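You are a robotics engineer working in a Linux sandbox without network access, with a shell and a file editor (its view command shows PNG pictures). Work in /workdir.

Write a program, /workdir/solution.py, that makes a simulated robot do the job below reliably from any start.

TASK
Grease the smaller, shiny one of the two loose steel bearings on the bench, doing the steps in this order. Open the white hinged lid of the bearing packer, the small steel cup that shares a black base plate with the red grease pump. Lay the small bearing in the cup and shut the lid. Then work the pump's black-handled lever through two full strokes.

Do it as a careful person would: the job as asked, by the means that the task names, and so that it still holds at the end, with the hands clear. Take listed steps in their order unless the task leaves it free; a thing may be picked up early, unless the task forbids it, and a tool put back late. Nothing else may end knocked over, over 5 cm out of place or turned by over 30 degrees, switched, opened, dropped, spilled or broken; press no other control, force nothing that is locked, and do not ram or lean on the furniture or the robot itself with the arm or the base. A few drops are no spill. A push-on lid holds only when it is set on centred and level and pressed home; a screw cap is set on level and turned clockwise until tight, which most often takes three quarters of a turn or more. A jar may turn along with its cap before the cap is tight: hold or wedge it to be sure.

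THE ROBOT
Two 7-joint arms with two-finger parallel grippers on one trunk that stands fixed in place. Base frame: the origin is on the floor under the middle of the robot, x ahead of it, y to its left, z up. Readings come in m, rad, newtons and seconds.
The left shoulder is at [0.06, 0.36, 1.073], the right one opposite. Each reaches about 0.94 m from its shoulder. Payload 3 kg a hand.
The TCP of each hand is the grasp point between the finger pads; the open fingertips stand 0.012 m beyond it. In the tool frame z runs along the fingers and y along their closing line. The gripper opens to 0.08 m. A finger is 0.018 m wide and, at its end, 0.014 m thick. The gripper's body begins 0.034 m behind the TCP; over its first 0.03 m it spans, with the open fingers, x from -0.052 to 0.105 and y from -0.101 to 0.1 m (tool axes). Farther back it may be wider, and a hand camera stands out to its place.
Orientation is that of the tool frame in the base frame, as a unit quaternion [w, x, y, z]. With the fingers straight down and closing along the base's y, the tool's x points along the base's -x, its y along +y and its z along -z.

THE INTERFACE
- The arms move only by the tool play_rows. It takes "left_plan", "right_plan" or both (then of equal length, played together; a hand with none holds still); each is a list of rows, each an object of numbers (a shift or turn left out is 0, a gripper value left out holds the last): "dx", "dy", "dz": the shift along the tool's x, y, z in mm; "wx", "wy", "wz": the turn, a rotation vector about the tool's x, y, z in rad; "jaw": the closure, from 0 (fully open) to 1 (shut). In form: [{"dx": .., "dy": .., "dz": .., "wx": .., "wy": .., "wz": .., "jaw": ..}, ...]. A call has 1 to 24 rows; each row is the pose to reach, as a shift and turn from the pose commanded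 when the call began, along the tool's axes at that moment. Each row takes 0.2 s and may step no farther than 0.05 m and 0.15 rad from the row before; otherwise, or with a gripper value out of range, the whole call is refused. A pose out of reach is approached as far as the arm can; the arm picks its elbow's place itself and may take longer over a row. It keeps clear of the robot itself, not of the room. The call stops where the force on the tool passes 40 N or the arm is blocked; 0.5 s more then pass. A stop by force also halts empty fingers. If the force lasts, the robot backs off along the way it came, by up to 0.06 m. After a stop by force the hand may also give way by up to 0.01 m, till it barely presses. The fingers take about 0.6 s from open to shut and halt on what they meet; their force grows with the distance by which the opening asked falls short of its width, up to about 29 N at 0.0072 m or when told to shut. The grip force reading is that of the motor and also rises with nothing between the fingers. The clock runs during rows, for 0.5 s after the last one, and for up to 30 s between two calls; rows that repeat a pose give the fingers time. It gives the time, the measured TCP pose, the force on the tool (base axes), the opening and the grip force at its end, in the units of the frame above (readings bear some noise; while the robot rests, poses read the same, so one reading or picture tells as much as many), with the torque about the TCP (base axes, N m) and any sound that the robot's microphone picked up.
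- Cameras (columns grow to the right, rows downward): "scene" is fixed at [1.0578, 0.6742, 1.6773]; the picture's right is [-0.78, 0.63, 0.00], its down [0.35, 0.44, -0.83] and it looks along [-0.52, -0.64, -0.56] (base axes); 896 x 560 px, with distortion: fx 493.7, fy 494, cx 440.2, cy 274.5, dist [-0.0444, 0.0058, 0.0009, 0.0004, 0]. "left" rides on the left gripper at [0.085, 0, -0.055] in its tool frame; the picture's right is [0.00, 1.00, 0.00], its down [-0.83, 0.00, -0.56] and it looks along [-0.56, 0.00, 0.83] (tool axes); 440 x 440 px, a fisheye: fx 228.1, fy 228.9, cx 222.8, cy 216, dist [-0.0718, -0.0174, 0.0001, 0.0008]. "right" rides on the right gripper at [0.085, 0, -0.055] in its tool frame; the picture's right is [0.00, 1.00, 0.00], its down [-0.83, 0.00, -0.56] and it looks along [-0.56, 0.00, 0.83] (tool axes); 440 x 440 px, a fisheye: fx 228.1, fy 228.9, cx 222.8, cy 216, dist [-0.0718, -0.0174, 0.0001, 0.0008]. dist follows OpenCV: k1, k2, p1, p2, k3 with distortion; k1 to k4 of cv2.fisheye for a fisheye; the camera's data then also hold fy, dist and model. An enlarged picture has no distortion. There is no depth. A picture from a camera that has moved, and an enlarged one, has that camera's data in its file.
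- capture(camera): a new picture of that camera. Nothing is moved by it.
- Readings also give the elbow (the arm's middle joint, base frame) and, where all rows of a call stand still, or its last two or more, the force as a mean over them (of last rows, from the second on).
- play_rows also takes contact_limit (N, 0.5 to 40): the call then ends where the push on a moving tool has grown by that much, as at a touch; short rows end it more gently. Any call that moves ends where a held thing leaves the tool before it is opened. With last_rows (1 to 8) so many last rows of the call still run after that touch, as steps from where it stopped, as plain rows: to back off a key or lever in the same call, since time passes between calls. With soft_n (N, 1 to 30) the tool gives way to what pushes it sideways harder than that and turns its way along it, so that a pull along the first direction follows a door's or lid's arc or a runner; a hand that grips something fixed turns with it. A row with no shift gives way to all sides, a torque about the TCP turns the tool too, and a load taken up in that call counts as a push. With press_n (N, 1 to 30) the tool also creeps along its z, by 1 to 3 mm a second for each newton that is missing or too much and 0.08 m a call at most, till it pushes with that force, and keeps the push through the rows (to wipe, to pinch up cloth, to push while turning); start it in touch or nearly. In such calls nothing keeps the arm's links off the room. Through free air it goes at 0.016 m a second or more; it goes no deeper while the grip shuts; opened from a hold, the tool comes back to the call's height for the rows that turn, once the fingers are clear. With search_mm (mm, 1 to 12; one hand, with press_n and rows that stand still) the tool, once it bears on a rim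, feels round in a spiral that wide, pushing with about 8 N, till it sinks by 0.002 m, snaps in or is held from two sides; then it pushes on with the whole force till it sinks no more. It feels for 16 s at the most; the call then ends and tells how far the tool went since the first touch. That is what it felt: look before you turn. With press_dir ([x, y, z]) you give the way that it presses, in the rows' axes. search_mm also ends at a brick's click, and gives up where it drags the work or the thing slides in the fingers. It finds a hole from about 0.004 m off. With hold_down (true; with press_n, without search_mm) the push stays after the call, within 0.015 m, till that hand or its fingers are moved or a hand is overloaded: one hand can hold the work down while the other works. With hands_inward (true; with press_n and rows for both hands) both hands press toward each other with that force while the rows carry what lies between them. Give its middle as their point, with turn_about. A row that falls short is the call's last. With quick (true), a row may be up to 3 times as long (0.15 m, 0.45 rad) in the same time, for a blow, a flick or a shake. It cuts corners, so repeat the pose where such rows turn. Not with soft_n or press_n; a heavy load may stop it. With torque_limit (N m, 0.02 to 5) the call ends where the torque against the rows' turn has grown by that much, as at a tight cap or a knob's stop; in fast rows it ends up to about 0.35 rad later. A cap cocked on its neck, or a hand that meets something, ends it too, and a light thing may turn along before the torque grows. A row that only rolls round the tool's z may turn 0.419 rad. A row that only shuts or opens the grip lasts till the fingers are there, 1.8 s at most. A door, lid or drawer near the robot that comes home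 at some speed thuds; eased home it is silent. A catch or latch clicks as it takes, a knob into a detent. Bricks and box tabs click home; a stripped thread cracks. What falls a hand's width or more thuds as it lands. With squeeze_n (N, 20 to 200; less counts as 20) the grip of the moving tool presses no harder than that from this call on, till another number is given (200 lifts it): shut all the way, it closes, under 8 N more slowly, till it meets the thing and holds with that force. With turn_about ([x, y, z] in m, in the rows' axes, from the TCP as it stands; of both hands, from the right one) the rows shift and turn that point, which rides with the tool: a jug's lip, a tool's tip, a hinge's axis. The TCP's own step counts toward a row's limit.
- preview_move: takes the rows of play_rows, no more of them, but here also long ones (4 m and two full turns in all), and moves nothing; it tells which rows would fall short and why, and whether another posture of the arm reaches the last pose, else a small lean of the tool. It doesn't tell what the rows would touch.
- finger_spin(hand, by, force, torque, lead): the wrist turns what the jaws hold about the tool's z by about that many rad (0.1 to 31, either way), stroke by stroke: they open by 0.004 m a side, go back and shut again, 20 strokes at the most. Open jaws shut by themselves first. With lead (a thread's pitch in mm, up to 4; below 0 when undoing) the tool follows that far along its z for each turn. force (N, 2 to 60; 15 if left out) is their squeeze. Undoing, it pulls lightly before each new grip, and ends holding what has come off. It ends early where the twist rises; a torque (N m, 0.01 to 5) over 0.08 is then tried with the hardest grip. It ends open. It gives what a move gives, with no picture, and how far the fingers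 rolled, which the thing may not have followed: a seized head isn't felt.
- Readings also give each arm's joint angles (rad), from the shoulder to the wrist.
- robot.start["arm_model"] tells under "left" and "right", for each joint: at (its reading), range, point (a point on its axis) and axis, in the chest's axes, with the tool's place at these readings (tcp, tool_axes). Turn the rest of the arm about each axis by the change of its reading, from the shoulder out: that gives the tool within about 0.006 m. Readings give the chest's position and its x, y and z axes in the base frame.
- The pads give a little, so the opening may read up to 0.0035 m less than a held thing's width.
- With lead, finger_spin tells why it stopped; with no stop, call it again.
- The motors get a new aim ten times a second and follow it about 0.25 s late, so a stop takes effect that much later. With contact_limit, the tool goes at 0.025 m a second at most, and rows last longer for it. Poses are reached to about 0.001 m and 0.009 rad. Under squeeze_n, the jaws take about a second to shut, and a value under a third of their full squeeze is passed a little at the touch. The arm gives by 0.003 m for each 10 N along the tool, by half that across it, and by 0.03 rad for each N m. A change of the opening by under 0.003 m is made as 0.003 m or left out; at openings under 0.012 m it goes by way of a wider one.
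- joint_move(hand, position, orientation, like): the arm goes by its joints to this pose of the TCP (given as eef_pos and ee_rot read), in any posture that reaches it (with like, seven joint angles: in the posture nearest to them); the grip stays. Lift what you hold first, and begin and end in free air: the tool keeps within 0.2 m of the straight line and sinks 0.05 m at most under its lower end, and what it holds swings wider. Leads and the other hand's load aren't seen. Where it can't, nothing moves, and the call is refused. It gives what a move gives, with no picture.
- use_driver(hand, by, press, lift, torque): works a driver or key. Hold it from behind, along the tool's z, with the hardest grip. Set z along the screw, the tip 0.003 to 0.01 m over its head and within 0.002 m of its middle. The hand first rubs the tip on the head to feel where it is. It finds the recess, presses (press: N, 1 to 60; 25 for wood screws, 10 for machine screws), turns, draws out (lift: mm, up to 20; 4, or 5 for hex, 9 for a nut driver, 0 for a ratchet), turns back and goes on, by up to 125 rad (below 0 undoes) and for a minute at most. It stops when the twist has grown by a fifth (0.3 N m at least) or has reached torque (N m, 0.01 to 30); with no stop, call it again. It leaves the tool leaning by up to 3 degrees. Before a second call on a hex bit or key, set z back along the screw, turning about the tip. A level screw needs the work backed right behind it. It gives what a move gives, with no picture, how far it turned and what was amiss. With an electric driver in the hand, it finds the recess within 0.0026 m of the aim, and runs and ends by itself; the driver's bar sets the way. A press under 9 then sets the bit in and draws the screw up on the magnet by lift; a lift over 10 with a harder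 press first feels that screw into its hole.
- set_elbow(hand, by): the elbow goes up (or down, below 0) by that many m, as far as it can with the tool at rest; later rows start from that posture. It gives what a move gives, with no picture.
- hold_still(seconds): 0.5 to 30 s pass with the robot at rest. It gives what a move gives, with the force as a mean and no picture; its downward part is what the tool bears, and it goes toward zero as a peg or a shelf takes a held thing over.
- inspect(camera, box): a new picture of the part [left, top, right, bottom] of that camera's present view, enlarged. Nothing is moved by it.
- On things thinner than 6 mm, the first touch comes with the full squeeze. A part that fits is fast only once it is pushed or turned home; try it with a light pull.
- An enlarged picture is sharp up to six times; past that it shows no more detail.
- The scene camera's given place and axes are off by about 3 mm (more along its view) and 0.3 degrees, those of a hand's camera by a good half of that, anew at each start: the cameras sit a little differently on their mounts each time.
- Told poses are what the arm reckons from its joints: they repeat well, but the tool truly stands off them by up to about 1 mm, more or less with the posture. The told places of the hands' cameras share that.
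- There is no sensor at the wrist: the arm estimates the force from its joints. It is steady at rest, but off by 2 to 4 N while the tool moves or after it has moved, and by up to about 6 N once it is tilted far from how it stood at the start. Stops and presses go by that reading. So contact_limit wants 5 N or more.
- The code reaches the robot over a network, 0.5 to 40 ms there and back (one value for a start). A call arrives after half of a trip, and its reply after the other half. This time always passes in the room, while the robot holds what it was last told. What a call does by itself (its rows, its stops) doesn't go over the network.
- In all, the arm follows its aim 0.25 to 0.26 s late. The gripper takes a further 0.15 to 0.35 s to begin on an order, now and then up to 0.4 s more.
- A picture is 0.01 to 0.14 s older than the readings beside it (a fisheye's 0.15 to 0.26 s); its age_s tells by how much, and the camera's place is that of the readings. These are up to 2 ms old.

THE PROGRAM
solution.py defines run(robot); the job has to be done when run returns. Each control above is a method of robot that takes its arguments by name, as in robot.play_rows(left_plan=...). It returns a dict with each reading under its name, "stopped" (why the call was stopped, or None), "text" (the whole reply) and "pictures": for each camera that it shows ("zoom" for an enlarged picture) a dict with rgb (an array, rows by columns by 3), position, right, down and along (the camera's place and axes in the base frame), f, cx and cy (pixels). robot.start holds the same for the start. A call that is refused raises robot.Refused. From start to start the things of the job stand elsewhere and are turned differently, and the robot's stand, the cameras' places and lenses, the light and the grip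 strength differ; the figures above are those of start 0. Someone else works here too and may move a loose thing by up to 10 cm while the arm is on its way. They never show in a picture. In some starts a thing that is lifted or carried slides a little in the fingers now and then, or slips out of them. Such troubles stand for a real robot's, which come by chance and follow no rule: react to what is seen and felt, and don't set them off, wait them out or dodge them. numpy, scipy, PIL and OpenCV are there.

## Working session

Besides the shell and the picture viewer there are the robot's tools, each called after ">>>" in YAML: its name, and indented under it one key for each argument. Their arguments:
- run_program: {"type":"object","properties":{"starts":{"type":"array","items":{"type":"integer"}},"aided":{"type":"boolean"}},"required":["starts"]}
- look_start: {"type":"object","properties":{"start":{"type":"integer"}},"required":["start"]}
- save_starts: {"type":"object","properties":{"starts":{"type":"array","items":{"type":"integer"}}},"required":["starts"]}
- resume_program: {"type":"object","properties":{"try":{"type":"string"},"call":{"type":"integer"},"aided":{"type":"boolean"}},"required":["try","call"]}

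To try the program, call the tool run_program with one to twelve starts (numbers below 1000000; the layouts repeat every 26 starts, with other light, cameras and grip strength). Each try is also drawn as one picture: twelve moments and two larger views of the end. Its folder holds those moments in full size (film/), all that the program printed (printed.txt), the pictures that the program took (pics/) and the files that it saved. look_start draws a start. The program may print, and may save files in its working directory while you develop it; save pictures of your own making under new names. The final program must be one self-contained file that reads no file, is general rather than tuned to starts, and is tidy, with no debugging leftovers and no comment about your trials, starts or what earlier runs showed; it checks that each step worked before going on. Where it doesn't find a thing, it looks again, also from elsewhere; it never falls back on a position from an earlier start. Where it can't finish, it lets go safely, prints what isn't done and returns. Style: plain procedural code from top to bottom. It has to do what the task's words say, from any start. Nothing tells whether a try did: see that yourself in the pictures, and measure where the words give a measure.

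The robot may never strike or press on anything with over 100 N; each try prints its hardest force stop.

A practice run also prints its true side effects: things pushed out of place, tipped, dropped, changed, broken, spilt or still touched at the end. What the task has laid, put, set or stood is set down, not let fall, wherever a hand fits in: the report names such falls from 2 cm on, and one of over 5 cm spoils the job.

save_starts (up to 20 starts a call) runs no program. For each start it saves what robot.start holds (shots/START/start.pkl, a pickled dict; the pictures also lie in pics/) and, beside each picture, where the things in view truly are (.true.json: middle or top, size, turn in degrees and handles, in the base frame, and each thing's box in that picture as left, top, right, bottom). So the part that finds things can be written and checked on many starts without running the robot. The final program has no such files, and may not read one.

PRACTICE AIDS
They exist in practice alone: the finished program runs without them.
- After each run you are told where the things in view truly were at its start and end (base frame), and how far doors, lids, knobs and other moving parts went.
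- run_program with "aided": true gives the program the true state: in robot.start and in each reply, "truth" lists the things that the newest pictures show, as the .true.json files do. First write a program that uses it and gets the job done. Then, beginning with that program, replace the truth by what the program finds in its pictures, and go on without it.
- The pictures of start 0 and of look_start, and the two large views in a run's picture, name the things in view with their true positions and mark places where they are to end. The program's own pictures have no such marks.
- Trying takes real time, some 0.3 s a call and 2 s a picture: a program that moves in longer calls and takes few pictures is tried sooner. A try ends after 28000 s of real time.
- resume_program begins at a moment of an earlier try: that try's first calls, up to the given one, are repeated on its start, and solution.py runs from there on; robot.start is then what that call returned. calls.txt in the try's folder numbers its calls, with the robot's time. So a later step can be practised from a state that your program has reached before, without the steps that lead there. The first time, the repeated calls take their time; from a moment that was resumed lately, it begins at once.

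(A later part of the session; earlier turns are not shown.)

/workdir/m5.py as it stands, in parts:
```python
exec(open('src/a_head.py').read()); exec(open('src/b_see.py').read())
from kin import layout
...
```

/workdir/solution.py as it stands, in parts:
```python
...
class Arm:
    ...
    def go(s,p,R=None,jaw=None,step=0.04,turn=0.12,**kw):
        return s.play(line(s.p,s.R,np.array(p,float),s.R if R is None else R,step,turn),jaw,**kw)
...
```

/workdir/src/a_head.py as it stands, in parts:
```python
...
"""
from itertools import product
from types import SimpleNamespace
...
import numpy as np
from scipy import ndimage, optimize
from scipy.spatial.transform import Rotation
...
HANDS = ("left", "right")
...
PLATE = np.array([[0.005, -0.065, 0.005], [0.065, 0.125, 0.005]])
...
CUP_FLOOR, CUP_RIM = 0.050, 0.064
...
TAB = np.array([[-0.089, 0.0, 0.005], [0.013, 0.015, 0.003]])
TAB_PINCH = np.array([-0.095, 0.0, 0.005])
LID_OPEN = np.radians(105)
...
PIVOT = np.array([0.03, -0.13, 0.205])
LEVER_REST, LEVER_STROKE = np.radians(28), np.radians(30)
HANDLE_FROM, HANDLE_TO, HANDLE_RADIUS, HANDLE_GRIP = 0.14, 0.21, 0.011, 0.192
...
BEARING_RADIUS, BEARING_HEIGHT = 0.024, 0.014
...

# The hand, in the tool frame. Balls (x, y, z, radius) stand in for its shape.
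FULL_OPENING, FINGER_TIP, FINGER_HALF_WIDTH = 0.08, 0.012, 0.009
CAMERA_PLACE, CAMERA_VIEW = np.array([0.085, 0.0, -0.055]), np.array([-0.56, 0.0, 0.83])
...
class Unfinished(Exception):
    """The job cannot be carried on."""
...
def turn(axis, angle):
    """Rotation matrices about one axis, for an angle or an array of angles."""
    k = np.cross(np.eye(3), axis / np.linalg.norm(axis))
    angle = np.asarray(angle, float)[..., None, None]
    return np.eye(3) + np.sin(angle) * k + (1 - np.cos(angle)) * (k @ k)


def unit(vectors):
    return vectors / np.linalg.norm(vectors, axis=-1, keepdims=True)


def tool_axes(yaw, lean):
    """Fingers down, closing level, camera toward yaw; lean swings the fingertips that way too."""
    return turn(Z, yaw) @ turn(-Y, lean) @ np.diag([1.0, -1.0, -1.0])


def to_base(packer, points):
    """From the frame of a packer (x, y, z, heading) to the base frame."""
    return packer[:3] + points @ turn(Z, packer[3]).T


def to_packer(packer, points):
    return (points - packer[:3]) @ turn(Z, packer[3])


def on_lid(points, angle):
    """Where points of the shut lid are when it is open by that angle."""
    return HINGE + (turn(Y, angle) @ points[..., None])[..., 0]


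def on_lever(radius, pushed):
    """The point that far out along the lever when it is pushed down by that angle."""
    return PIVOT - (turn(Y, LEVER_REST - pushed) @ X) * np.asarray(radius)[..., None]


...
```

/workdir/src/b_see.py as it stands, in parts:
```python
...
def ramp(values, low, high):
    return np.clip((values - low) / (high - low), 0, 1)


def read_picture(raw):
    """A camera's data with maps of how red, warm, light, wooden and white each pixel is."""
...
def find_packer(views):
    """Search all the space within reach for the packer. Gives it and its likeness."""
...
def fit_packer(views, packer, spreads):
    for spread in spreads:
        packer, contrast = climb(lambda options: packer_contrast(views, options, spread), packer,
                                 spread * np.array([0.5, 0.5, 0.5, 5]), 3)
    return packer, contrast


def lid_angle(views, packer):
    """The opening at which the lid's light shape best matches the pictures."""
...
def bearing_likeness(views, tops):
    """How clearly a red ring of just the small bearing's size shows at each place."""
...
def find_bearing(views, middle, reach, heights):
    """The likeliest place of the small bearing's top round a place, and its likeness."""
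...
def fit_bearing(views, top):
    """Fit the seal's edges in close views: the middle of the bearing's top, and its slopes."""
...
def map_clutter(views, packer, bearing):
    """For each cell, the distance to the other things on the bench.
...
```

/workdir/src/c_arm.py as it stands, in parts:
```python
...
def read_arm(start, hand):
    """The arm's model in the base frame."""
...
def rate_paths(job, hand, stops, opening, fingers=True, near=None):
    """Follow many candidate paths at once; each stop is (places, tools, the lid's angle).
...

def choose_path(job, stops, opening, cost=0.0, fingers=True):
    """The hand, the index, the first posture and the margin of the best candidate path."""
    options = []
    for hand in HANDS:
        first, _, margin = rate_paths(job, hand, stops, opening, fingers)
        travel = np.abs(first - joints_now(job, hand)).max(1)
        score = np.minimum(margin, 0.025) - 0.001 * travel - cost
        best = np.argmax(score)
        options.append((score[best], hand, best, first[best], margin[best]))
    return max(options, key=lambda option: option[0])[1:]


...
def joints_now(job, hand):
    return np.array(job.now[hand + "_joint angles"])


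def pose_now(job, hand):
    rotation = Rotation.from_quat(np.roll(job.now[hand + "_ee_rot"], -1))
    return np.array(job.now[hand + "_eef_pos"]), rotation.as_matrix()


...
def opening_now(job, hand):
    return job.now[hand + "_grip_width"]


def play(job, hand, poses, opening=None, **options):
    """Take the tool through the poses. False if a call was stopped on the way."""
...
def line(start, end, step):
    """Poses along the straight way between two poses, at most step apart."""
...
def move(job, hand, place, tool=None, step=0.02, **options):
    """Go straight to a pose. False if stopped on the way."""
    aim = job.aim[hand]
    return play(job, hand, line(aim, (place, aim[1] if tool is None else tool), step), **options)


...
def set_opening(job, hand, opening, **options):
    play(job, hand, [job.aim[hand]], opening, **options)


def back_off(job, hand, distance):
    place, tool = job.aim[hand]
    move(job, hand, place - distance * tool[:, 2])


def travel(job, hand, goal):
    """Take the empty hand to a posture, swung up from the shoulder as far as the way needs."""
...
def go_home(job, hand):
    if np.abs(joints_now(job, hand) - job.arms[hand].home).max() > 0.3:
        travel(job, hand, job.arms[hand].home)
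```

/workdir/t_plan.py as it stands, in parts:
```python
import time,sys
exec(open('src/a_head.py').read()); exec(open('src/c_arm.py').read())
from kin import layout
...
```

View /workdir/view/a.png

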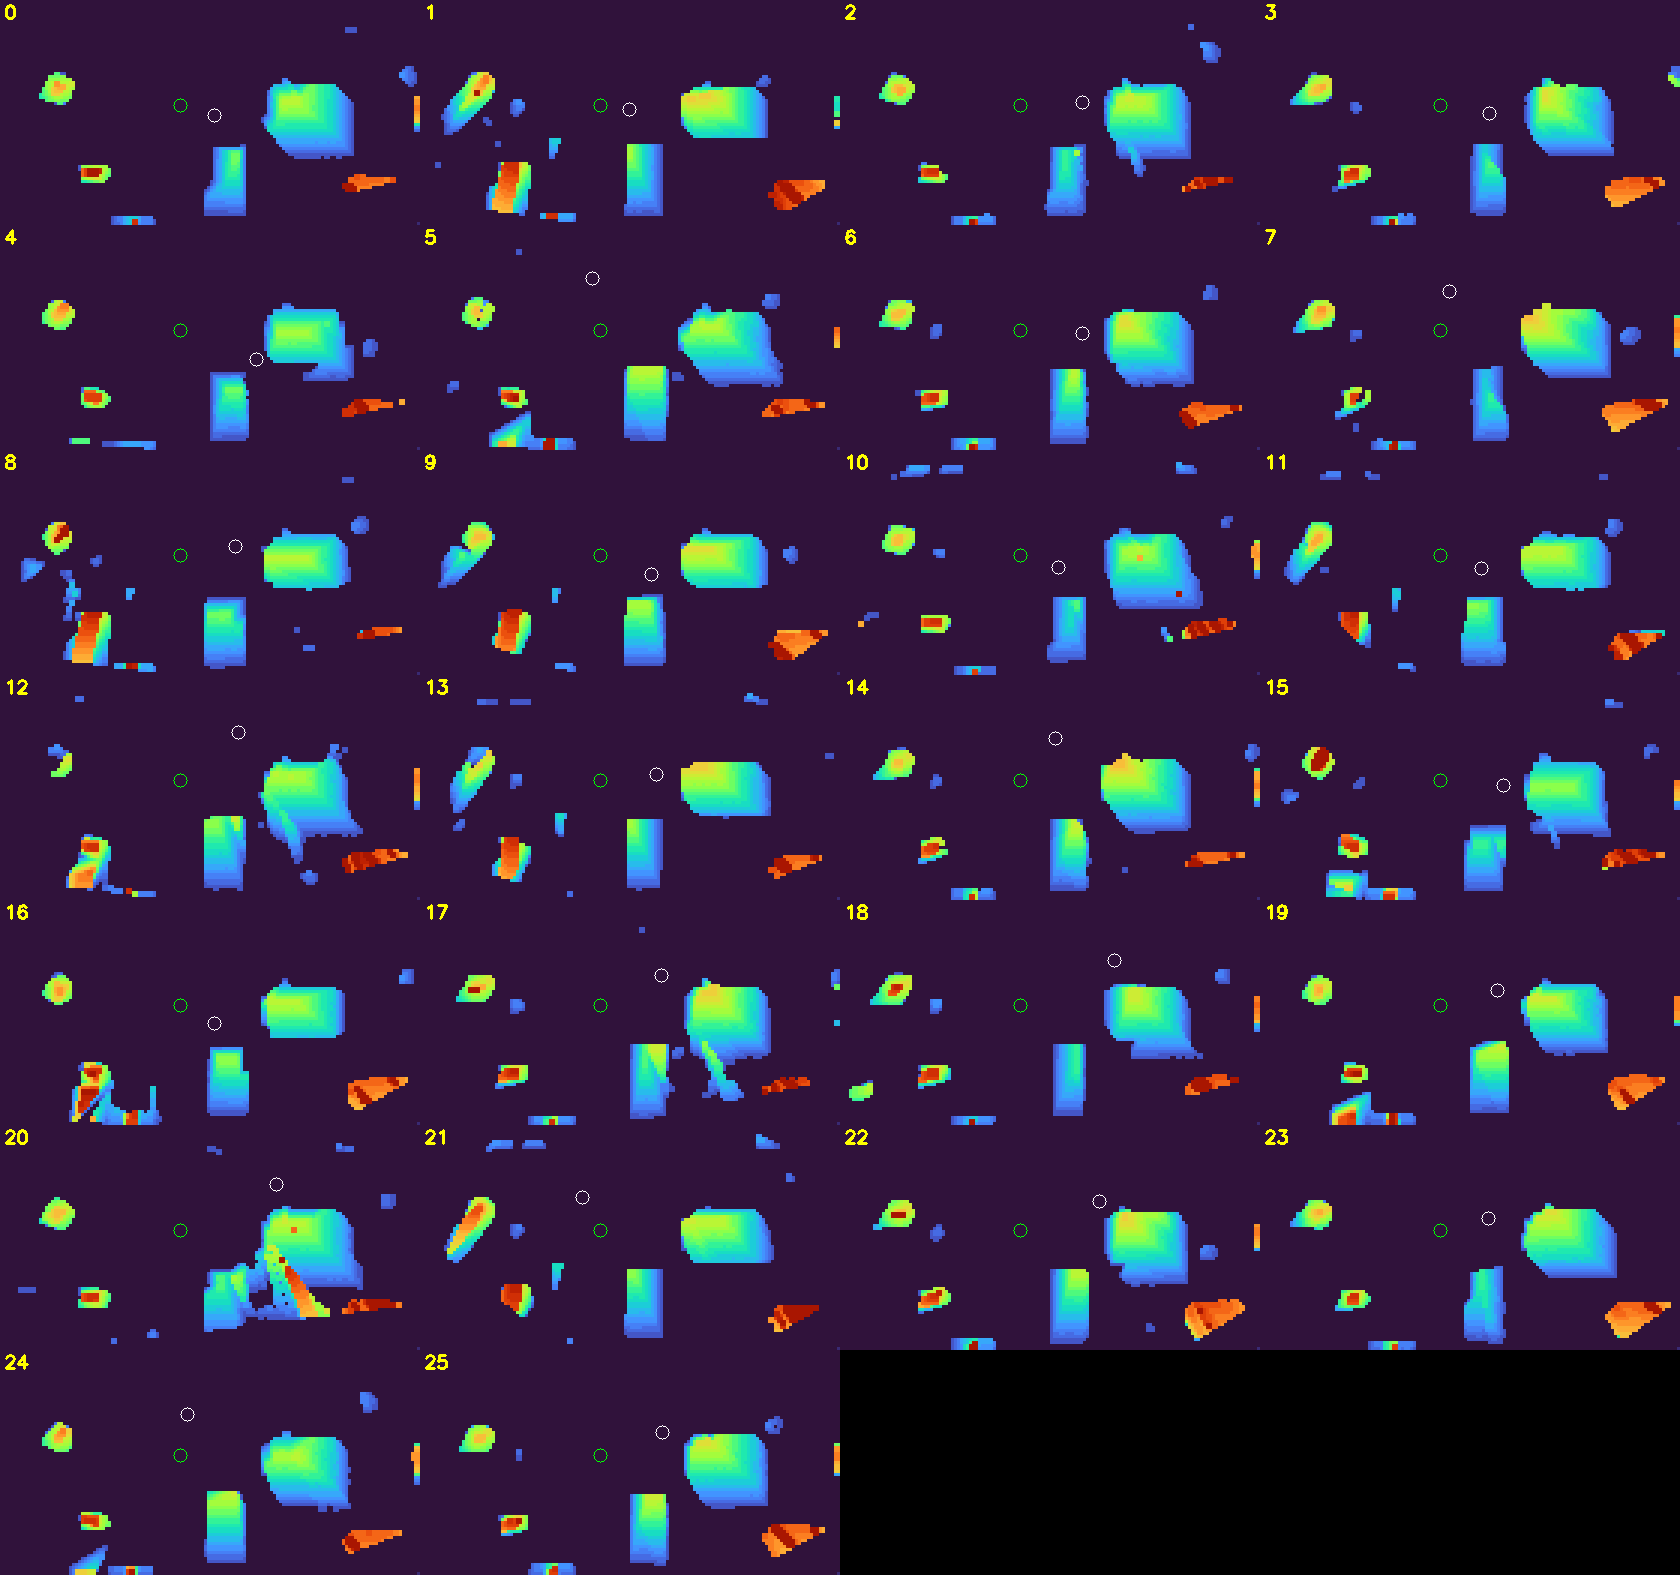

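```bash
cd /workdir; sed -i 's/TAB_PINCH = np.array(\[-0.095/TAB_PINCH = np.array([-0.097/' src/a_head.py
cat > src/d_steps.py <<'EOF'
# ---------------------------------------------------------------- looking

def look(job, camera):
    if camera in HANDS:
        job.now = job.robot.hold_still(seconds=0.5)
    return read_picture(job.robot.capture(camera=camera)["pictures"][camera])


def look_from(job, eye, target):
    """Take the working hand's camera to one place of the packer's frame and aim it at another."""
    eye, target = to_base(job.packer, np.array([eye, target], float))
    yaws, leans = np.radians(np.mgrid[-60:61:15, 0:76:7.5].reshape(2, -1))
    tools = tool_axes(job.packer[3] + yaws, leans)
    off_axis = np.arccos(tools @ unit(CAMERA_VIEW) @ unit(target - eye))
    stops = [(eye - tools @ CAMERA_PLACE, tools, job.lid)]
    hand, _, posture, margin = choose_path(job, stops, FULL_OPENING, 0.02 * off_axis ** 2, [job.hand])
    if margin < 0.015:
        return []
    travel(job, hand, posture)
    return [look(job, hand)]


def look_around(job):
    """Views of the packer and the bench beside it from several sides, one after the other."""
    for eye, target in (((-0.06, 0.20, 0.30), (0, 0.10, 0)), ((0.02, 0.05, 0.28), (0, -0.02, 0)),
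                        ((-0.14, 0.04, 0.24), (0, -0.02, 0))):
        yield from look_from(job, eye, target)


def search_packer(job, views):
    """Find the packer; failing that, turn the hands' cameras about where they are and look again."""
    for swing in (0.0, 0.5, -0.5):
        if swing:
            views = [look(job, "scene")]
            for hand in HANDS:
                arm = job.arms[hand]
                move(job, hand, arm.tcp, turn(Z, swing) @ turn(-Y, 0.3) @ arm.tool)
                views.append(look(job, hand))
        packer, likeness = find_packer(views)
        if likeness > 0.55:
            return fit_packer(views, packer, (0.008, 0.004))[0], views
    raise Unfinished("the bearing packer was not found")


def survey(job):
    """Find the packer, measure it from close by and map what else stands near it."""
    job.packer, views = search_packer(job, [read_picture(raw) for raw in job.now["pictures"].values()])
    free_side = to_base(job.packer, 0.1 * Y)
    job.hand = min(HANDS, key=lambda hand: np.linalg.norm(job.arms[hand].points[0] - free_side))
    job.clutter = map_clutter(views, job.packer, job.packer[:3])
    close = list(look_around(job))
    job.packer, contrast = fit_packer(close or views, job.packer, (0.004, 0.002))
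    if len(close) < 2 or contrast < 0.15:
        raise Unfinished("the bearing packer could not be measured")
    job.lid = lid_angle(close, job.packer)
    job.views = views + close


# ---------------------------------------------------------------- the lid

def swing_lid(job, goal):
    """Pinch the lid's tab from its sides, take it round the hinge and let go."""
    leans = np.radians(np.arange(30, 71, 5))
    tools = tool_axes(job.packer[3], leans)
    angles = np.linspace(job.lid, goal, 22)
    tabs = to_base(job.packer, on_lid(TAB_PINCH, angles))
    stops = [(tabs[0] - 0.05 * tools[..., 2], tools, job.lid),
             *((tab, tools, angle) for tab, angle in zip(tabs[::3], angles[::3])),
             (tabs[-1] - 0.05 * tools[..., 2], tools, goal)]
    hand, best, posture, margin = choose_path(job, stops, 0.052, 0.01 * abs(leans - 0.87), fingers=False)
    if margin < 0.002:
        raise Unfinished("the lid is out of reach")
    tool = tools[best]

    set_opening(job, hand, 0.052)
    travel(job, hand, posture)
    if move(job, hand, tabs[0], tool, contact_limit=10):
        set_opening(job, hand, 0.0, squeeze_n=200)
        if abs(opening_now(job, hand) - 2 * TAB[1, 1]) < 0.005:
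            short = angles - np.sign(goal - job.lid) * 0.1 * ramp(np.arange(22), 0, 21)
            home = np.linspace(short[-1], goal + np.sign(goal - job.lid) * 0.08, 10)
            swing, ease = ([(tab, tool) for tab in to_base(job.packer, on_lid(TAB_PINCH, arc))]
                           for arc in (short, home))
            if play(job, hand, swing):
                play(job, hand, ease, contact_limit=8)
        job.aim[hand] = pose_now(job, hand)
        set_opening(job, hand, 0.052)
    back_off(job, hand, 0.06)
    job.lid = lid_angle([look(job, hand), look(job, "scene")], job.packer)


def set_lid(job, goal, slack):
    for _ in range(ATTEMPTS):
        swing_lid(job, goal)
        if abs(job.lid - goal) < slack:
            job.lid = goal
            return
    raise Unfinished(f"the lid stays at {np.degrees(job.lid):.0f} degrees")


def open_lid(job):
    set_lid(job, LID_OPEN, 0.2)


def shut_lid(job):
    set_lid(job, 0.0, 0.08)


# ---------------------------------------------------------------- the bearing

def spot_bearing(job, views, middle, reach):
    """The top of the small bearing if it lies on the bench, the plate or the cup, else None."""
    floors = np.array([0.0, 2 * PLATE[1, 2], CUP_FLOOR])
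    on_bench = find_bearing(views, middle, reach, job.packer[2] + BEARING_HEIGHT + floors[:1])
    return on_bench[0] if on_bench[1] > 0.12 else None


def search_bearing(job):
    """Look for the small bearing with all cameras, and then from other places."""
    views = [look(job, camera) for camera in ("scene", *HANDS)]
    elsewhere = look_around(job)
    while views:
        top = spot_bearing(job, views, job.packer, 0.7)
        if top is not None:
            return top
        views = list(islice(elsewhere, 1))
    raise Unfinished("the small bearing was not found")


def grip_height(leans):
    """How far the TCP stands above the lowest corner of the fingers."""
    return FINGER_TIP * np.cos(leans) + FINGER_HALF_WIDTH * np.abs(np.sin(leans))


def plan_carry(job, top):
    """Choose a hand and a way to pick the bearing up and take it, level, to above the cup."""
    leans, yaws = np.radians(np.mgrid[-22.5:46:7.5, -180:180:15].reshape(2, -1))
    yaws += job.packer[3]
    tools = tool_axes(yaws, leans)
    picks = top + (grip_height(leans) - GRIP_DEPTH)[:, None] * Z
    drops = to_base(job.packer, (grip_height(leans) + CUP_RIM)[:, None] * Z)
    options = []
    for hand in HANDS:
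        stops = [(picks + rise * Z, tools, job.lid) for rise in (HOVER, HOVER / 2, 0)]
        hovers, _, at_pick = rate_paths(job, hand, stops, PICK_OPENING)
        at_cup = rate_paths(job, hand, [(drops, tools, job.lid)], DROP_OPENING, fingers=False)[2]
        a, b = np.nonzero(leans[:, None] == leans)
        swings = (yaws[b] - yaws[a] + np.pi) % (2 * np.pi) - np.pi
        margins = np.minimum(at_pick[a], at_cup[b])
        costs = (0.002 * np.abs(swings) + 0.008 * np.abs(leans[a] - 0.35) + 0.003 * (hand != job.hand)
                 + 0.001 * np.abs(hovers[a] - joints_now(job, hand)).max(1))
        pairs = np.repeat(np.argsort(costs - np.minimum(margins, 0.018))[:40], len(DETOURS))
        a, b, swings, margins, costs = (values[pairs] for values in (a, b, swings, margins, costs))

        detours = np.tile(DETOURS @ turn(Z, job.packer[3]).T, (len(a) // len(DETOURS), 1))
        ends = drops[b] + 0.035 * Z
        starts = picks[a] + HOVER * Z
        way = [(starts + share * (ends - starts) + np.sin(np.pi * share) * detours,
                tool_axes(yaws[a] + share * swings, leans[a]), job.lid) for share in np.linspace(0, 1, 13)]
        margins = np.minimum(margins, rate_paths(job, hand, way, DROP_OPENING, near=hovers[a])[2])
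        scores = np.minimum(margins, 0.018) - costs - 0.02 * np.linalg.norm(detours, axis=1)
        best = np.argmax(scores)
        options.append(SimpleNamespace(
            score=scores[best], margin=margins[best], hand=hand, posture=hovers[a[best]],
            lean=leans[a[best]], way=[(places[best], axes[best]) for places, axes, _ in way]))
    return max(options, key=lambda option: option.score)


def pick_bearing(job, plan, top):
    """Come down on the bearing, checking on the way that it still lies there, and grip it."""
    hand, rise = plan.hand, (grip_height(plan.lean) - GRIP_DEPTH) * Z
    set_opening(job, hand, PICK_OPENING)
    travel(job, hand, plan.posture)
    for above in (0.025, 0.0):
        place = spot_bearing(job, [look(job, hand)], top, 0.02)
        if place is None:
            break
        top = place
        if not move(job, hand, top + rise + above * Z, step=0.005, contact_limit=8):
            break
    else:
        set_opening(job, hand, 0.0, squeeze_n=200)
        if abs(opening_now(job, hand) - 2 * BEARING_RADIUS) < 0.004:
            return True
        set_opening(job, hand, PICK_OPENING)
    move(job, hand, *plan.way[0])
    return False


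def holds_bearing(job, hand):
    return opening_now(job, hand) > 1.5 * BEARING_RADIUS


def carry_bearing(job, plan):
    """Take the gripped bearing over the cup, centre it by sight, lower it in and let go."""
    hand = plan.hand
    way = line(job.aim[hand], plan.way[0], 0.015)
    way += [pose for start, end in zip(plan.way, plan.way[1:]) for pose in line(start, end, 0.02)]
    if play(job, hand, way) and holds_bearing(job, hand):
        place = job.aim[hand][0]
        top, tilt = fit_bearing([look(job, hand)], place + (GRIP_DEPTH - grip_height(plan.lean)) * Z)
        place = place + (job.packer[:3] - top) * [1, 1, 0]
        move(job, hand, place)
        place[2] = job.packer[2] + CUP_RIM + grip_height(plan.lean) + 0.0015
        move(job, hand, place, step=0.003, contact_limit=6)
        set_opening(job, hand, DROP_OPENING)
        move(job, hand, place + 0.035 * Z)
    set_opening(job, hand, DROP_OPENING)


def bearing_in_cup(job, hand):
    seat = to_base(job.packer, (CUP_FLOOR + BEARING_HEIGHT) * Z)
    views = [look(job, hand)]
    top, tilt = fit_bearing(views, find_bearing(views, seat, 0.02, [seat[2]])[0])
    return bearing_likeness(views, top[None])[0] > 0.12 and np.all(np.abs(top - seat) < [0.009, 0.009, 0.005])


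def lay_bearing(job):
    for _ in range(2 * ATTEMPTS):
        top = search_bearing(job)
        job.clutter = map_clutter(job.views, job.packer, top)
        plan = plan_carry(job, top)
        if plan.margin < 0.0:
            raise Unfinished("there is no room to take the small bearing")
        if pick_bearing(job, plan, top):
            carry_bearing(job, plan)
            if bearing_in_cup(job, plan.hand):
                return
    raise Unfinished("the small bearing could not be got into the cup")


# ---------------------------------------------------------------- the lever

def lever_angle(job, hand):
    """How far the lever is pushed down, going by the hand that holds it."""
    out, _, up = to_packer(job.packer, pose_now(job, hand)[0]) - PIVOT
    return LEVER_REST - np.arctan2(up, -out)


def work_lever(job):
    """Hold the lever by its handle and take it twice down to its stop and back up."""
    yaws, leans = np.radians(np.mgrid[0:181:180, -40:41:10].reshape(2, -1))
    tools = tool_axes(job.packer[3] + yaws, leans)
    across = turn(Z, job.packer[3]) @ Y

    def held(pushed):
        return to_base(job.packer, on_lever(HANDLE_GRIP, pushed)), turn(across, -pushed) @ tools

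    stops = [(held(0)[0] - 0.06 * tools[..., 2], tools, 0.0)]
    stops += [(*held(pushed), 0.0) for pushed in np.linspace(0, LEVER_STROKE, 4)]
    squareness = np.abs(tools[..., 2] @ unit(held(0)[0] - to_base(job.packer, PIVOT)))
    hand, best, posture, margin = choose_path(job, stops[:2], 0.06, 0.005 * squareness, fingers=False)
    tools = tools[best]
    set_opening(job, hand, 0.06)
    travel(job, hand, posture)
    move(job, hand, *held(0), contact_limit=8)
    set_opening(job, hand, 0.0, squeeze_n=200)
    for _ in range(2):
        play(job, hand, [held(pushed) for pushed in np.linspace(0, 0.85 * LEVER_STROKE, 12)])
        for pushed in 0.85 * LEVER_STROKE + np.radians(np.arange(1, 16)):
            before = lever_angle(job, hand)
            if not play(job, hand, [held(pushed)]) or lever_angle(job, hand) - before < 0.006:
                break
        play(job, hand, [held(back) for back in np.linspace(pushed, 0, 14)[1:]])
    job.aim[hand] = pose_now(job, hand)
    set_opening(job, hand, 0.06)
    back_off(job, hand, 0.06)


# ---------------------------------------------------------------- the job

def run(robot):
    job = SimpleNamespace(robot=robot, now=robot.start, packer=None, lid=0.0)
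    job.arms = {hand: read_arm(robot.start, hand) for hand in HANDS}
    job.aim = {hand: pose_now(job, hand) for hand in HANDS}
    steps = [(survey, "find the packer"), (open_lid, "open the lid"),
             (lay_bearing, "lay the small bearing in the cup"), (shut_lid, "shut the lid"),
             (work_lever, "work the lever through two strokes")]
    try:
        while steps:
            steps[0][0](job)
            steps.pop(0)
        print("The bearing is greased.")
    except (Unfinished, robot.Refused) as trouble:
        print(f"Stopped, as {trouble}. Not done: {', '.join(name for _, name in steps)}.")
    for hand in HANDS:
        go_home(job, hand)
EOF
python3 - <<'EOF'
s=open('src/a_head.py').read()
s=s.replace("from itertools import product","from itertools import islice, product").replace("import ndimage, optimize","import ndimage")
s=s.replace('''# The hand, in the tool frame.''','''# Taking it: the depth of the grip, the fingers' openings, and sidesteps on the way to the cup.
GRIP_DEPTH, HOVER, PICK_OPENING, DROP_OPENING = 0.011, 0.075, 0.072, 0.056
DETOURS = np.array([(0, 0, 0), (-0.05, 0, 0), (-0.1, 0, 0.02), (0, 0.05, 0.02), (0, 0, 0.04), (0, 0, 0.1)])
ATTEMPTS = 3

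# The hand, in the tool frame.''')
open('src/a_head.py','w').write(s)
s=open('src/c_arm.py').read()
s=s.replace("def choose_path(job, stops, opening, cost=0.0, fingers=True):","def choose_path(job, stops, opening, cost, hands=HANDS, fingers=True):").replace("    options = []\n    for hand in HANDS:\n        first","    options = []\n    for hand in hands:\n        first")
s=s.replace("travel = np.abs(first","distance = np.abs(first").replace("0.001 * travel - cost","0.001 * distance - cost")
open('src/c_arm.py','w').write(s)
EOF
cat > src/z_dev.py <<'EOF'


# ======================= development logging only
import time as _time, functools as _ft, traceback as _tb
np.set_printoptions(precision=4, suppress=True, linewidth=200)
_T = {}; _N = [0]; _JOB = []
def _note(r):
    for t in (r.get('truth') or []): _T[t['name']] = t
def _truth():
    return {k[:9]: (v.get('now') if 'now' in v else (v.get('centre'), v.get('tilt'))) for k, v in _T.items() if k in ('bearing packer lid', 'grease pump lever', 'wheel bearing')}
class _Proxy:
    def __init__(s, robot): s._r = robot; s.start = robot.start; s.Refused = robot.Refused; _note(robot.start)
    def __getattr__(s, name):
        def call(**kw):
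            _N[0] += 1
            try: r = getattr(s._r, name)(**kw)
            except s.Refused as e:
                print(f'  #{_N[0]} {name} REFUSED {e}'); raise
            _note(r)
            if name in ('play_rows', 'joint_move'):
                h = kw.get('hand') or ('left' if 'left_plan' in kw else 'right')
                extra = [l for l in r['text'].split('\n') if l and not l.startswith(('left_', 'right_', 'chest', 't:', 'left joints', 'right joints', 'stopped in'))]
                p = np.array(r[h + '_eef_pos'])
                if _JOB and _JOB[0].packer is not None: p = to_packer(_JOB[0].packer, p)
                dj = f" dj={np.abs(np.array(r[h + '_joint angles']) - kw['like']).max():.2f}" if name == 'joint_move' else f" n={len(kw[h + '_plan'])}"
                print(f"  #{_N[0]} t={r['t']:.1f} {name[:4]} {h[0]}{dj} p={p} F={r[h + '_ft_force']} w={r[h + '_grip_width']} g={r[h + '_grip_force']}", r['stopped'] or '', ' '.join(extra)[:160])
            elif name == 'capture': print(f"  #{_N[0]} capture {kw['camera']}", _truth() if r.get('truth') else '')
            return r
        return call
def _log(name, show):
    f = globals()[name]
    @_ft.wraps(f)
    def g(*a, **k):
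        if a and hasattr(a[0], 'robot') and not _JOB: _JOB.append(a[0])
        t = _time.process_time(); out = f(*a, **k)
        print(f'{name} [{_time.process_time() - t:.1f}s]:', show(out, *a)); return out
    globals()[name] = g
def _perr(p):
    if 'packer cup' not in _T or p is None: return p
    c = _T['packer cup']; return 'err mm/deg', ((p - [*c['top'][:2], 0.9, np.radians(c['yaw'] + 90)]) * [1000, 1000, 1000, 57.3]).round(1)
def _berr(b):
    if 'wheel bearing' not in _T or b is None: return b
    return b, 'err mm', ((b - _T['wheel bearing']['centre'] - 0.007 * Z) * 1000).round(1)
_log('survey', lambda o, job: job.hand)
_log('find_packer', lambda o, *a: (_perr(o[0]), round(o[1], 2)))
_log('fit_packer', lambda o, *a: (o[0], _perr(o[0]), round(o[1], 2)))
_log('lid_angle', lambda o, *a: round(np.degrees(o), 1))
_log('find_bearing', lambda o, *a: (_berr(o[0]), round(float(o[1]), 2)))
_log('fit_bearing', lambda o, *a: (_berr(o[0]), o[1], 'moved', ((o[0] - a[1]) * 1000).round(1)))
_log('choose_path', lambda o, *a: (o[0], int(o[1]), o[2].round(2), round(o[3], 3)))
_log('plan_carry', lambda o, job, top: (o.hand, 'margin', round(o.margin, 3), 'lean', round(np.degrees(o.lean)), 'yaws', [round(np.degrees(np.arctan2(w[1][1, 1], w[1][0, 1]) + np.pi / 2 - job.packer[3])) for w in (o.way[0], o.way[-1])], 'mid', to_packer(job.packer, o.way[6][0]), 'bearing', to_packer(job.packer, top)))
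for _n in ('pick_bearing', 'bearing_in_cup'): _log(_n, lambda o, *a: o)
_run = run
def run(robot):
    try: _run(_Proxy(robot))
    except Exception: print(_tb.format_exc())
EOF
cat > build.sh <<'EOF'
#!/bin/bash
cd /workdir
python3 - "$@" <<'PY'
import sys
parts=[open(f'src/{n}.py').read().strip('\n') for n in ['a_head','b_see','c_arm','d_steps']+sys.argv[1:]]
open('solution.py','w').write('\n\n\n'.join(parts)+'\n')
PY
python3 -c "import ast;ast.parse(open('/workdir/solution.py').read())"; wc -l solution.py
EOF
chmod +x build.sh; ./build.sh z_dev
```

```text
885 solution.py
```

>>> run_program:
  starts: [0]
  aided: true

```text
start 0: the program ran to its end; ended at 130 s after 91 calls; force stops 1, the hardest at 40 N; side effects: none; picture: runs/009_start0/film.png
truly, at the start (base frame, m): bearing packer lid middle [0.797, 0.12, 0.974], turned to -0.0 degrees (shut 0.0, open 105.0); wheel bearing middle [0.836, 0.232, 0.907], turned 126.0 degrees; packer cup top [0.8, 0.12, 0.95], turned -90.0 degrees; grease pump lever middle [0.703, -0.01, 1.172], turned to -0.0 degrees (shut 0.0, open 30.0)
truly, at the end (base frame, m): bearing packer lid middle [0.797, 0.12, 0.974], turned to -0.0 degrees (shut 0.0, open 105.0); packer cup top [0.8, 0.12, 0.95], turned -90.0 degrees; grease pump lever middle [0.703, -0.01, 1.172], turned to -0.0 degrees (shut 0.0, open 30.0)
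truly, parts that move: bearing packer lid turns from 0 (shut) to 105 (open) degrees: -0 at the start, -0 to 105 on the way, -0 at the end; grease pump lever turns from 0 (shut) to 30 (open) degrees: -0 at the start, -0 to 30 on the way, -0 at the end; bearing heater switch turns from 0 (shut) to 50 (open) degrees: -0 at the start, -0 to -0 on the way, -0 at the end; plug drawer slides from 0 (shut) to 312 (open) mm: 0 at the start, 0 to 0 on the way, 0 at the end; spray bottle trigger turns from 0 (shut) to 20 (open) degrees: -0 at the start, -0 to -0 on the way, -0 at the end; tire pump handle slides from 0 (shut) to 150 (open) mm: -0 at the start, -0 to -0 on the way, -0 at the end; exhaust fan switch turns from 0 (shut) to 50 (open) degrees: -0 at the start, -0 to -0 on the way, -0 at the end
=0.0204 g=29.3  
  #69 t=103.1 play r n=1 p=[-0.1632 -0.1273  0.2049] F=[-3.4, 3.4, 18.5] w=0.0204 g=29.4  
  #70 t=103.8 play r n=1 p=[-0.1633 -0.1275  0.2014] F=[-1.8, 4.3, 19.8] w=0.0204 g=28.7  heard: thud
  #71 t=104.6 play r n=1 p=[-0.1632 -0.1272  0.1988] F=[-3.2, 3.8, 20.0] w=0.0204 g=29.2  
  #72 t=105.3 play r n=1 p=[-0.1631 -0.1272  0.1961] F=[-4.9, 1.8, 20.5] w=0.0204 g=29.2  
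  #73 t=106.1 play r n=1 p=[-0.1631 -0.1272  0.1957] F=[-4.0, 0.7, 26.2] w=0.0204 g=29.0  
  #74 t=109.2 play r n=13 p=[-0.1411 -0.1273  0.2935] F=[-5.5, 4.4, -0.6] w=0.0204 g=29.1  
  #75 t=112.2 play r n=12 p=[-0.1627 -0.1272  0.2237] F=[1.3, 6.3, 15.4] w=0.0204 g=29.1  
  #76 t=112.9 play r n=1 p=[-0.1629 -0.1272  0.221 ] F=[-2.7, 3.5, 16.3] w=0.0204 g=29.4  
  #77 t=113.7 play r n=1 p=[-0.1632 -0.1272  0.2171] F=[-1.6, 3.7, 17.5] w=0.0204 g=29.0  
  #78 t=114.4 play r n=1 p=[-0.1632 -0.1273  0.2143] F=[-2.2, 3.7, 18.3] w=0.0204 g=29.0  
  #79 t=115.1 play r n=1 p=[-0.1635 -0.1274  0.2114] F=[-2.9, 3.4, 18.2] w=0.0204 g=29.5  
  #80 t=115.9 play r n=1 p=[-0.1635 -0.1272  0.2081] F=[-3.8, 4.3, 18.2] w=0.0204 g=28.6  
  #81 t=116.6 play r n=1 p=[-0.1634 -0.1274  0.2047] F=[-5.3, 2.0, 19.7] w=0.0204 g=28.5  
  #82 t=117.4 play r n=1 p=[-0.1636 -0.1274  0.2017] F=[-5.2, 1.8, 19.4] w=0.0204 g=28.7  
  #83 t=118.1 play r n=1 p=[-0.1636 -0.1274  0.1985] F=[-7.1, 1.9, 19.5] w=0.0204 g=29.3  heard: thud
  #84 t=118.8 play r n=1 p=[-0.1635 -0.1274  0.1955] F=[-7.7, 3.0, 19.9] w=0.0204 g=29.1  
  #85 t=119.6 play r n=1 p=[-0.1632 -0.1272  0.1941] F=[-6.5, 2.0, 23.7] w=0.0204 g=28.7  
  #86 t=120.3 play r n=1 p=[-0.1625 -0.1272  0.1916] F=[-7.1, 0.5, 26.1] w=0.0204 g=28.8  
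  #87 t=121.4 play r n=1 p=[-0.1623 -0.1274  0.1992] F=[-0.3, 2.2, 16.1] w=0.0204 g=28.9 stopped in row 1 (right hand): the force on the tool passed its limit at 40 N (the readings are from after the stop); the commanded pose is now the measured one stops so far: 1, the hardest at 40 N
  #88 t=124.5 play r n=13 p=[-0.1442 -0.1274  0.2872] F=[-22.5, -3.6, 2.0] w=0.0204 g=29.1  stops so far: 1, the hardest at 40 N
  #89 t=126.5 play r n=1 p=[-0.1442 -0.1274  0.2871] F=[-0.4, -0.5, -1.2] w=0.0602 g=0.0  stops so far: 1, the hardest at 40 N
  #90 t=127.8 play r n=4 p=[-0.1466 -0.1294  0.3439] F=[0.6, -0.1, -1.3] w=0.0602 g=0.1  stops so far: 1, the hardest at 40 N
The bearing is greased.
  #91 t=129.6 join r dj=0.01 p=[-0.4012 -0.2187  0.5006] F=[1.3, 1.1, -0.7] w=0.0602 g=0.1  stops so far: 1, the hardest at 40 N
```

```bash
cd /workdir; head -95 runs/009_start0/printed.txt | cut -c1-210
```

```text
find_packer [0.6s]: (('err mm/deg', array([ 0. ,  0. , -4. , -2.3])), np.float32(0.81))
fit_packer [0.1s]: (array([ 0.798,  0.12 ,  0.9  , -0.005]), ('err mm/deg', array([-2. ,  0. , -0. , -0.3])), np.float32(0.32))
choose_path [0.1s]: ('left', 7, array([-0.1 ,  0.24, -0.01,  1.86,  1.1 ,  0.96,  1.34]), np.float64(0.056))
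  #1 t=3.4 join l dj=0.04 p=[-0.0641  0.2073  0.1989] F=[-1.1, 2.6, 0.5] w=0.08 g=0.1  
  #3 capture left {'bearing p': -0.0, 'wheel bea': ([0.836, 0.232, 0.907], 0), 'grease pu': -0.0}
choose_path [0.1s]: ('left', 6, array([0.13, 0.48, 0.01, 1.54, 0.89, 0.8 , 1.68]), np.float64(0.04))
  #4 t=6.0 join l dj=0.01 p=[0.0096 0.0679 0.1805] F=[0.2, 3.1, 0.2] w=0.08 g=0.0  
  #6 capture left {'bearing p': -0.0, 'wheel bea': ([0.836, 0.232, 0.907], 0), 'grease pu': -0.0}
choose_path [0.1s]: ('left', 31, array([0.31, 0.16, 0.03, 2.09, 2.59, 0.33, 0.45]), np.float64(0.028))
  #7 t=10.2 join l dj=0.01 p=[-0.1245  0.0308  0.1406] F=[-0.6, 0.5, 0.2] w=0.08 g=0.2  
  #9 capture left {'bearing p': -0.0, 'wheel bea': ([0.836, 0.232, 0.907], 0), 'grease pu': -0.0}
fit_packer [0.3s]: (array([ 0.799 ,  0.1183,  0.902 , -0.    ]), ('err mm/deg', array([-1. , -1.7,  2. , -0. ])), np.float32(0.28))
lid_angle [0.0s]: 0.0
survey [1.8s]: left
choose_path [0.3s]: ('left', 1, array([ 0.27,  0.32,  0.08,  1.96, -0.68,  0.34, -2.23]), np.float64(0.013))
  #10 t=13.0 play l n=1 p=[-0.125   0.0336  0.1388] F=[-1.7, 2.2, 0.6] w=0.052 g=0.1  
  #11 t=18.2 join l dj=0.01 p=[-0.0837  0.0002  0.1182] F=[-2.6, 0.9, -2.2] w=0.052 g=0.1  
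  #12 t=20.8 play l n=3 p=[-0.055  -0.0004  0.0772] F=[-0.6, 1.9, -2.1] w=0.052 g=0.1  
  #13 t=22.1 play l n=1 p=[-0.055   0.002   0.0771] F=[-2.5, 5.5, 0.0] w=0.0298 g=28.6  
  #14 t=27.1 play l n=22 p=[0.0618 0.0021 0.1641] F=[-5.0, 5.3, -5.2] w=0.0298 g=29.0  
  #15 t=29.1 play l n=10 p=[0.0687 0.0021 0.1622] F=[-1.4, 3.5, -0.5] w=0.0298 g=28.4 stopped in row 7 (left hand): the force on the tool changed by as much as was asked; the commanded pose now lies on the row'
  #16 t=30.0 play l n=1 p=[0.0687 0.002  0.1622] F=[-0.8, 2.6, -0.5] w=0.052 g=0.0  
  #17 t=31.4 play l n=4 p=[0.0351 0.0018 0.2111] F=[0.8, 2.9, -1.5] w=0.052 g=0.0  
  #19 capture left {'bearing p': 105.0, 'wheel bea': ([0.836, 0.232, 0.907], 0), 'grease pu': -0.0}
  #20 capture scene {'bearing p': 105.0, 'wheel bea': ([0.836, 0.232, 0.907], 0), 'grease pu': -0.0}
lid_angle [0.0s]: 99.7
  #21 capture scene {'bearing p': 105.0, 'wheel bea': ([0.836, 0.232, 0.907], 0), 'grease pu': -0.0}
  #23 capture left {'bearing p': 105.0, 'wheel bea': ([0.836, 0.232, 0.907], 0), 'grease pu': -0.0}
  #25 capture right {'bearing p': 105.0, 'wheel bea': ([0.836, 0.232, 0.907], 0), 'grease pu': -0.0}
find_bearing [0.5s]: ((array([0.8355, 0.2338, 0.916 ]), 'err mm', array([-0.5,  1.8,  2. ])), 0.51)
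plan_carry [1.9s]: ('left', 'margin', np.float64(0.012), 'lean', -22, 'yaws', [120, 150], 'mid', array([0.0183, 0.0578, 0.103 ]), 'bearing', array([0.0365, 0.1155, 0.014 ]))
  #26 t=38.7 play l n=1 p=[0.0351 0.0016 0.2115] F=[0.0, 2.6, -1.9] w=0.072 g=0.1  
  #27 t=41.4 join l dj=0.02 p=[0.0394 0.1153 0.2109] F=[-0.9, 0.3, 0.4] w=0.072 g=0.0  
  #28 t=42.4 join l dj=0.02 p=[0.0364 0.1158 0.0943] F=[0.8, 1.0, -1.3] w=0.072 g=0.1  
  #30 capture left {'bearing p': 105.0, 'wheel bea': ([0.836, 0.232, 0.907], 0), 'grease pu': -0.0}
find_bearing [0.0s]: ((array([0.835 , 0.2323, 0.916 ]), 'err mm', array([-1. ,  0.3,  2. ])), 0.46)
  #31 t=46.2 play l n=11 p=[0.0358 0.1137 0.0423] F=[0.6, 1.2, 1.4] w=0.072 g=0.1  
  #33 capture left {'bearing p': 105.0, 'wheel bea': ([0.836, 0.232, 0.907], 0), 'grease pu': -0.0}
find_bearing [0.0s]: ((array([0.8345, 0.2323, 0.916 ]), 'err mm', array([-1.5,  0.3,  2. ])), 0.3)
  #34 t=49.0 play l n=6 p=[0.0351 0.1142 0.0176] F=[0.1, -0.8, 0.1] w=0.072 g=0.1  
  #35 t=50.7 play l n=1 p=[0.0355 0.1138 0.0179] F=[1.0, 0.1, -0.3] w=0.0468 g=29.0  
pick_bearing [0.1s]: True
  #36 t=54.8 play l n=18 p=[-0.0001  0.0004  0.1137] F=[0.4, 0.5, -3.3] w=0.0468 g=29.1  
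  #38 capture left {'bearing p': 105.0, 'wheel bea': ([0.799, 0.118, 1.003], 0), 'grease pu': -0.0}
fit_bearing [0.0s]: ((array([0.7976, 0.119 , 1.012 ]), 'err mm', array([-1.4,  1. ,  2. ])), array([-0.0087,  0.    ]), 'moved', array([-1.4,  0.7,  0. ]))
  #39 t=56.7 play l n=1 p=[ 0.0016 -0.0009  0.1132] F=[0.5, 1.9, 0.0] w=0.0468 g=29.1  
  #40 t=59.6 play l n=12 p=[ 0.0015 -0.001   0.0805] F=[1.0, 2.4, 0.7] w=0.0468 g=28.6  
  #41 t=60.8 play l n=1 p=[ 0.0015 -0.001   0.0807] F=[0.0, 1.8, 1.0] w=0.056 g=0.1  
  #42 t=61.7 play l n=2 p=[ 0.0013 -0.0005  0.115 ] F=[0.3, 0.8, -1.1] w=0.056 g=0.0  
  #43 t=62.5 play l n=1 p=[ 0.0013 -0.0005  0.115 ] F=[0.2, 0.8, -1.0] w=0.056 g=0.1  
  #45 capture left {'bearing p': 105.0, 'wheel bea': ([0.801, 0.118, 0.957], 0), 'grease pu': -0.0}
find_bearing [0.0s]: ((array([0.7995, 0.1183, 0.966 ]), 'err mm', array([-1.5,  0.3,  2. ])), 0.32)
fit_bearing [0.0s]: ((array([0.8009, 0.1174, 0.9648]), 'err mm', array([-0.1, -0.6,  0.8])), array([0.    , 0.0087]), 'moved', array([ 1.4, -0.9, -1.2]))
bearing_in_cup [0.1s]: True
choose_path [0.2s]: ('left', 2, array([ 0.35,  0.55, -0.04,  1.44, -0.38,  0.51, -2.55]), np.float64(0.012))
  #46 t=65.1 play l n=1 p=[ 0.0013 -0.0005  0.115 ] F=[0.2, 0.8, -1.0] w=0.052 g=0.0  
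  #47 t=66.1 join l dj=0.01 p=[-0.     -0.001   0.2324] F=[0.9, 0.9, -0.7] w=0.052 g=0.1  
  #48 t=69.8 join l dj=0.04 p=[ 0.0397 -0.0001  0.2024] F=[-0.8, 1.8, -0.4] w=0.052 g=0.1  
  #49 t=72.3 play l n=3 p=[0.0715 0.     0.1642] F=[-0.2, 2.4, -0.4] w=0.052 g=0.1  
  #50 t=73.5 play l n=1 p=[0.0716 0.002  0.1642] F=[-6.7, 5.5, -0.1] w=0.0298 g=29.0  
  #51 t=78.4 play l n=22 p=[-0.0519  0.0018  0.0875] F=[6.8, 5.9, -0.3] w=0.0298 g=28.8  
  #52 t=80.7 play l n=10 p=[-0.0529  0.0018  0.0799] F=[4.6, 4.7, -0.9] w=0.0298 g=29.6 stopped in row 9 (left hand): the force on the tool changed by as much as was asked; the commanded pose now lies on the ro
  #53 t=82.1 play l n=1 p=[-0.053   0.0018  0.08  ] F=[0.5, 1.6, -0.3] w=0.052 g=0.1  
  #54 t=83.2 play l n=3 p=[-0.094  -0.0002  0.1249] F=[0.0, 0.8, -1.5] w=0.052 g=0.0  
  #56 capture left {'bearing p': -0.0, 'wheel bea': ([0.801, 0.118, 0.957], 0), 'grease pu': -0.0}
  #57 capture scene {'bearing p': -0.0, 'wheel bea': ([0.801, 0.118, 0.957], 0), 'grease pu': -0.0}
lid_angle [0.0s]: 0.0
choose_path [0.1s]: ('right', 12, array([ 0.53,  0.36,  0.05,  1.14, -0.11,  1.49,  0.57]), np.float64(0.012))
  #58 t=85.6 play r n=1 p=[-0.401  -0.2189  0.5013] F=[-0.1, 0.4, 0.1] w=0.06 g=0.1  
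  #59 t=89.7 join l dj=0.01 p=[-0.3655  0.0987  0.5008] F=[0.8, 2.2, 0.9] w=0.052 g=0.1  
  #60 t=91.4 join r dj=0.02 p=[-0.1492 -0.13    0.3544] F=[-0.7, 0.1, 0.2] w=0.06 g=0.0  
  #61 t=94.4 play r n=3 p=[-0.1397 -0.1302  0.295 ] F=[-0.1, 0.8, 1.7] w=0.06 g=0.1  
  #62 t=95.7 play r n=1 p=[-0.1399 -0.1273  0.2948] F=[2.5, 6.4, 0.4] w=0.0204 g=28.7  
  #63 t=98.7 play r n=12 p=[-0.1621 -0.1273  0.2242] F=[2.1, 4.6, 15.8] w=0.0204 g=29.1  
  #64 t=99.4 play r n=1 p=[-0.1625 -0.1271  0.2209] F=[2.6, 5.3, 17.3] w=0.0204 g=28.6  
  #65 t=100.1 play r n=1 p=[-0.1627 -0.1273  0.2172] F=[3.1, 5.0, 18.4] w=0.0204 g=28.7  
  #66 t=100.9 play r n=1 p=[-0.163  -0.1274  0.2139] F=[2.4, 5.1, 18.3] w=0.0204 g=28.8  
  #67 t=101.6 play r n=1 p=[-0.1631 -0.1274  0.2114] F=[-1.7, 2.7, 17.6] w=0.0204 g=29.0  
  #68 t=102.4 play r n=1 p=[-0.1633 -0.1272  0.2079] F=[-0.7, 3.8, 18.7] w=0.0204 g=29.3  
  #69 t=103.1 play r n=1 p=[-0.1632 -0.1273  0.2049] F=[-3.4, 3.4, 18.5] w=0.0204 g=29.4  
  #70 t=103.8 play r n=1 p=[-0.1633 -0.1275  0.2014] F=[-1.8, 4.3, 19.8] w=0.0204 g=28.7  heard: thud
  #71 t=104.6 play r n=1 p=[-0.1632 -0.1272  0.1988] F=[-3.2, 3.8, 20.0] w=0.0204 g=29.2  
  #72 t=105.3 play r n=1 p=[-0.1631 -0.1272  0.1961] F=[-4.9, 1.8, 20.5] w=0.0204 g=29.2  
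  #73 t=106.1 play r n=1 p=[-0.1631 -0.1272  0.1957] F=[-4.0, 0.7, 26.2] w=0.0204 g=29.0  
  #74 t=109.2 play r n=13 p=[-0.1411 -0.1273  0.2935] F=[-5.5, 4.4, -0.6] w=0.0204 g=29.1  
  #75 t=112.2 play r n=12 p=[-0.1627 -0.1272  0.2237] F=[1.3, 6.3, 15.4] w=0.0204 g=29.1  
  #76 t=112.9 play r n=1 p=[-0.1629 -0.1272  0.221 ] F=[-2.7, 3.5, 16.3] w=0.0204 g=29.4  
  #77 t=113.7 play r n=1 p=[-0.1632 -0.1272  0.2171] F=[-1.6, 3.7, 17.5] w=0.0204 g=29.0  
  #78 t=114.4 play r n=1 p=[-0.1632 -0.1273  0.2143] F=[-2.2, 3.7, 18.3] w=0.0204 g=29.0  
  #79 t=115.1 play r n=1 p=[-0.1635 -0.1274  0.2114] F=[-2.9, 3.4, 18.2] w=0.0204 g=29.5  
  #80 t=115.9 play r n=1 p=[-0.1635 -0.1272  0.2081] F=[-3.8, 4.3, 18.2] w=0.0204 g=28.6  
  #81 t=116.6 play r n=1 p=[-0.1634 -0.1274  0.2047] F=[-5.3, 2.0, 19.7] w=0.0204 g=28.5  
  #82 t=117.4 play r n=1 p=[-0.1636 -0.1274  0.2017] F=[-5.2, 1.8, 19.4] w=0.0204 g=28.7  
  #83 t=118.1 play r n=1 p=[-0.1636 -0.1274  0.1985] F=[-7.1, 1.9, 19.5] w=0.0204 g=29.3  heard: thud
  #84 t=118.8 play r n=1 p=[-0.1635 -0.1274  0.1955] F=[-7.7, 3.0, 19.9] w=0.0204 g=29.1  
```

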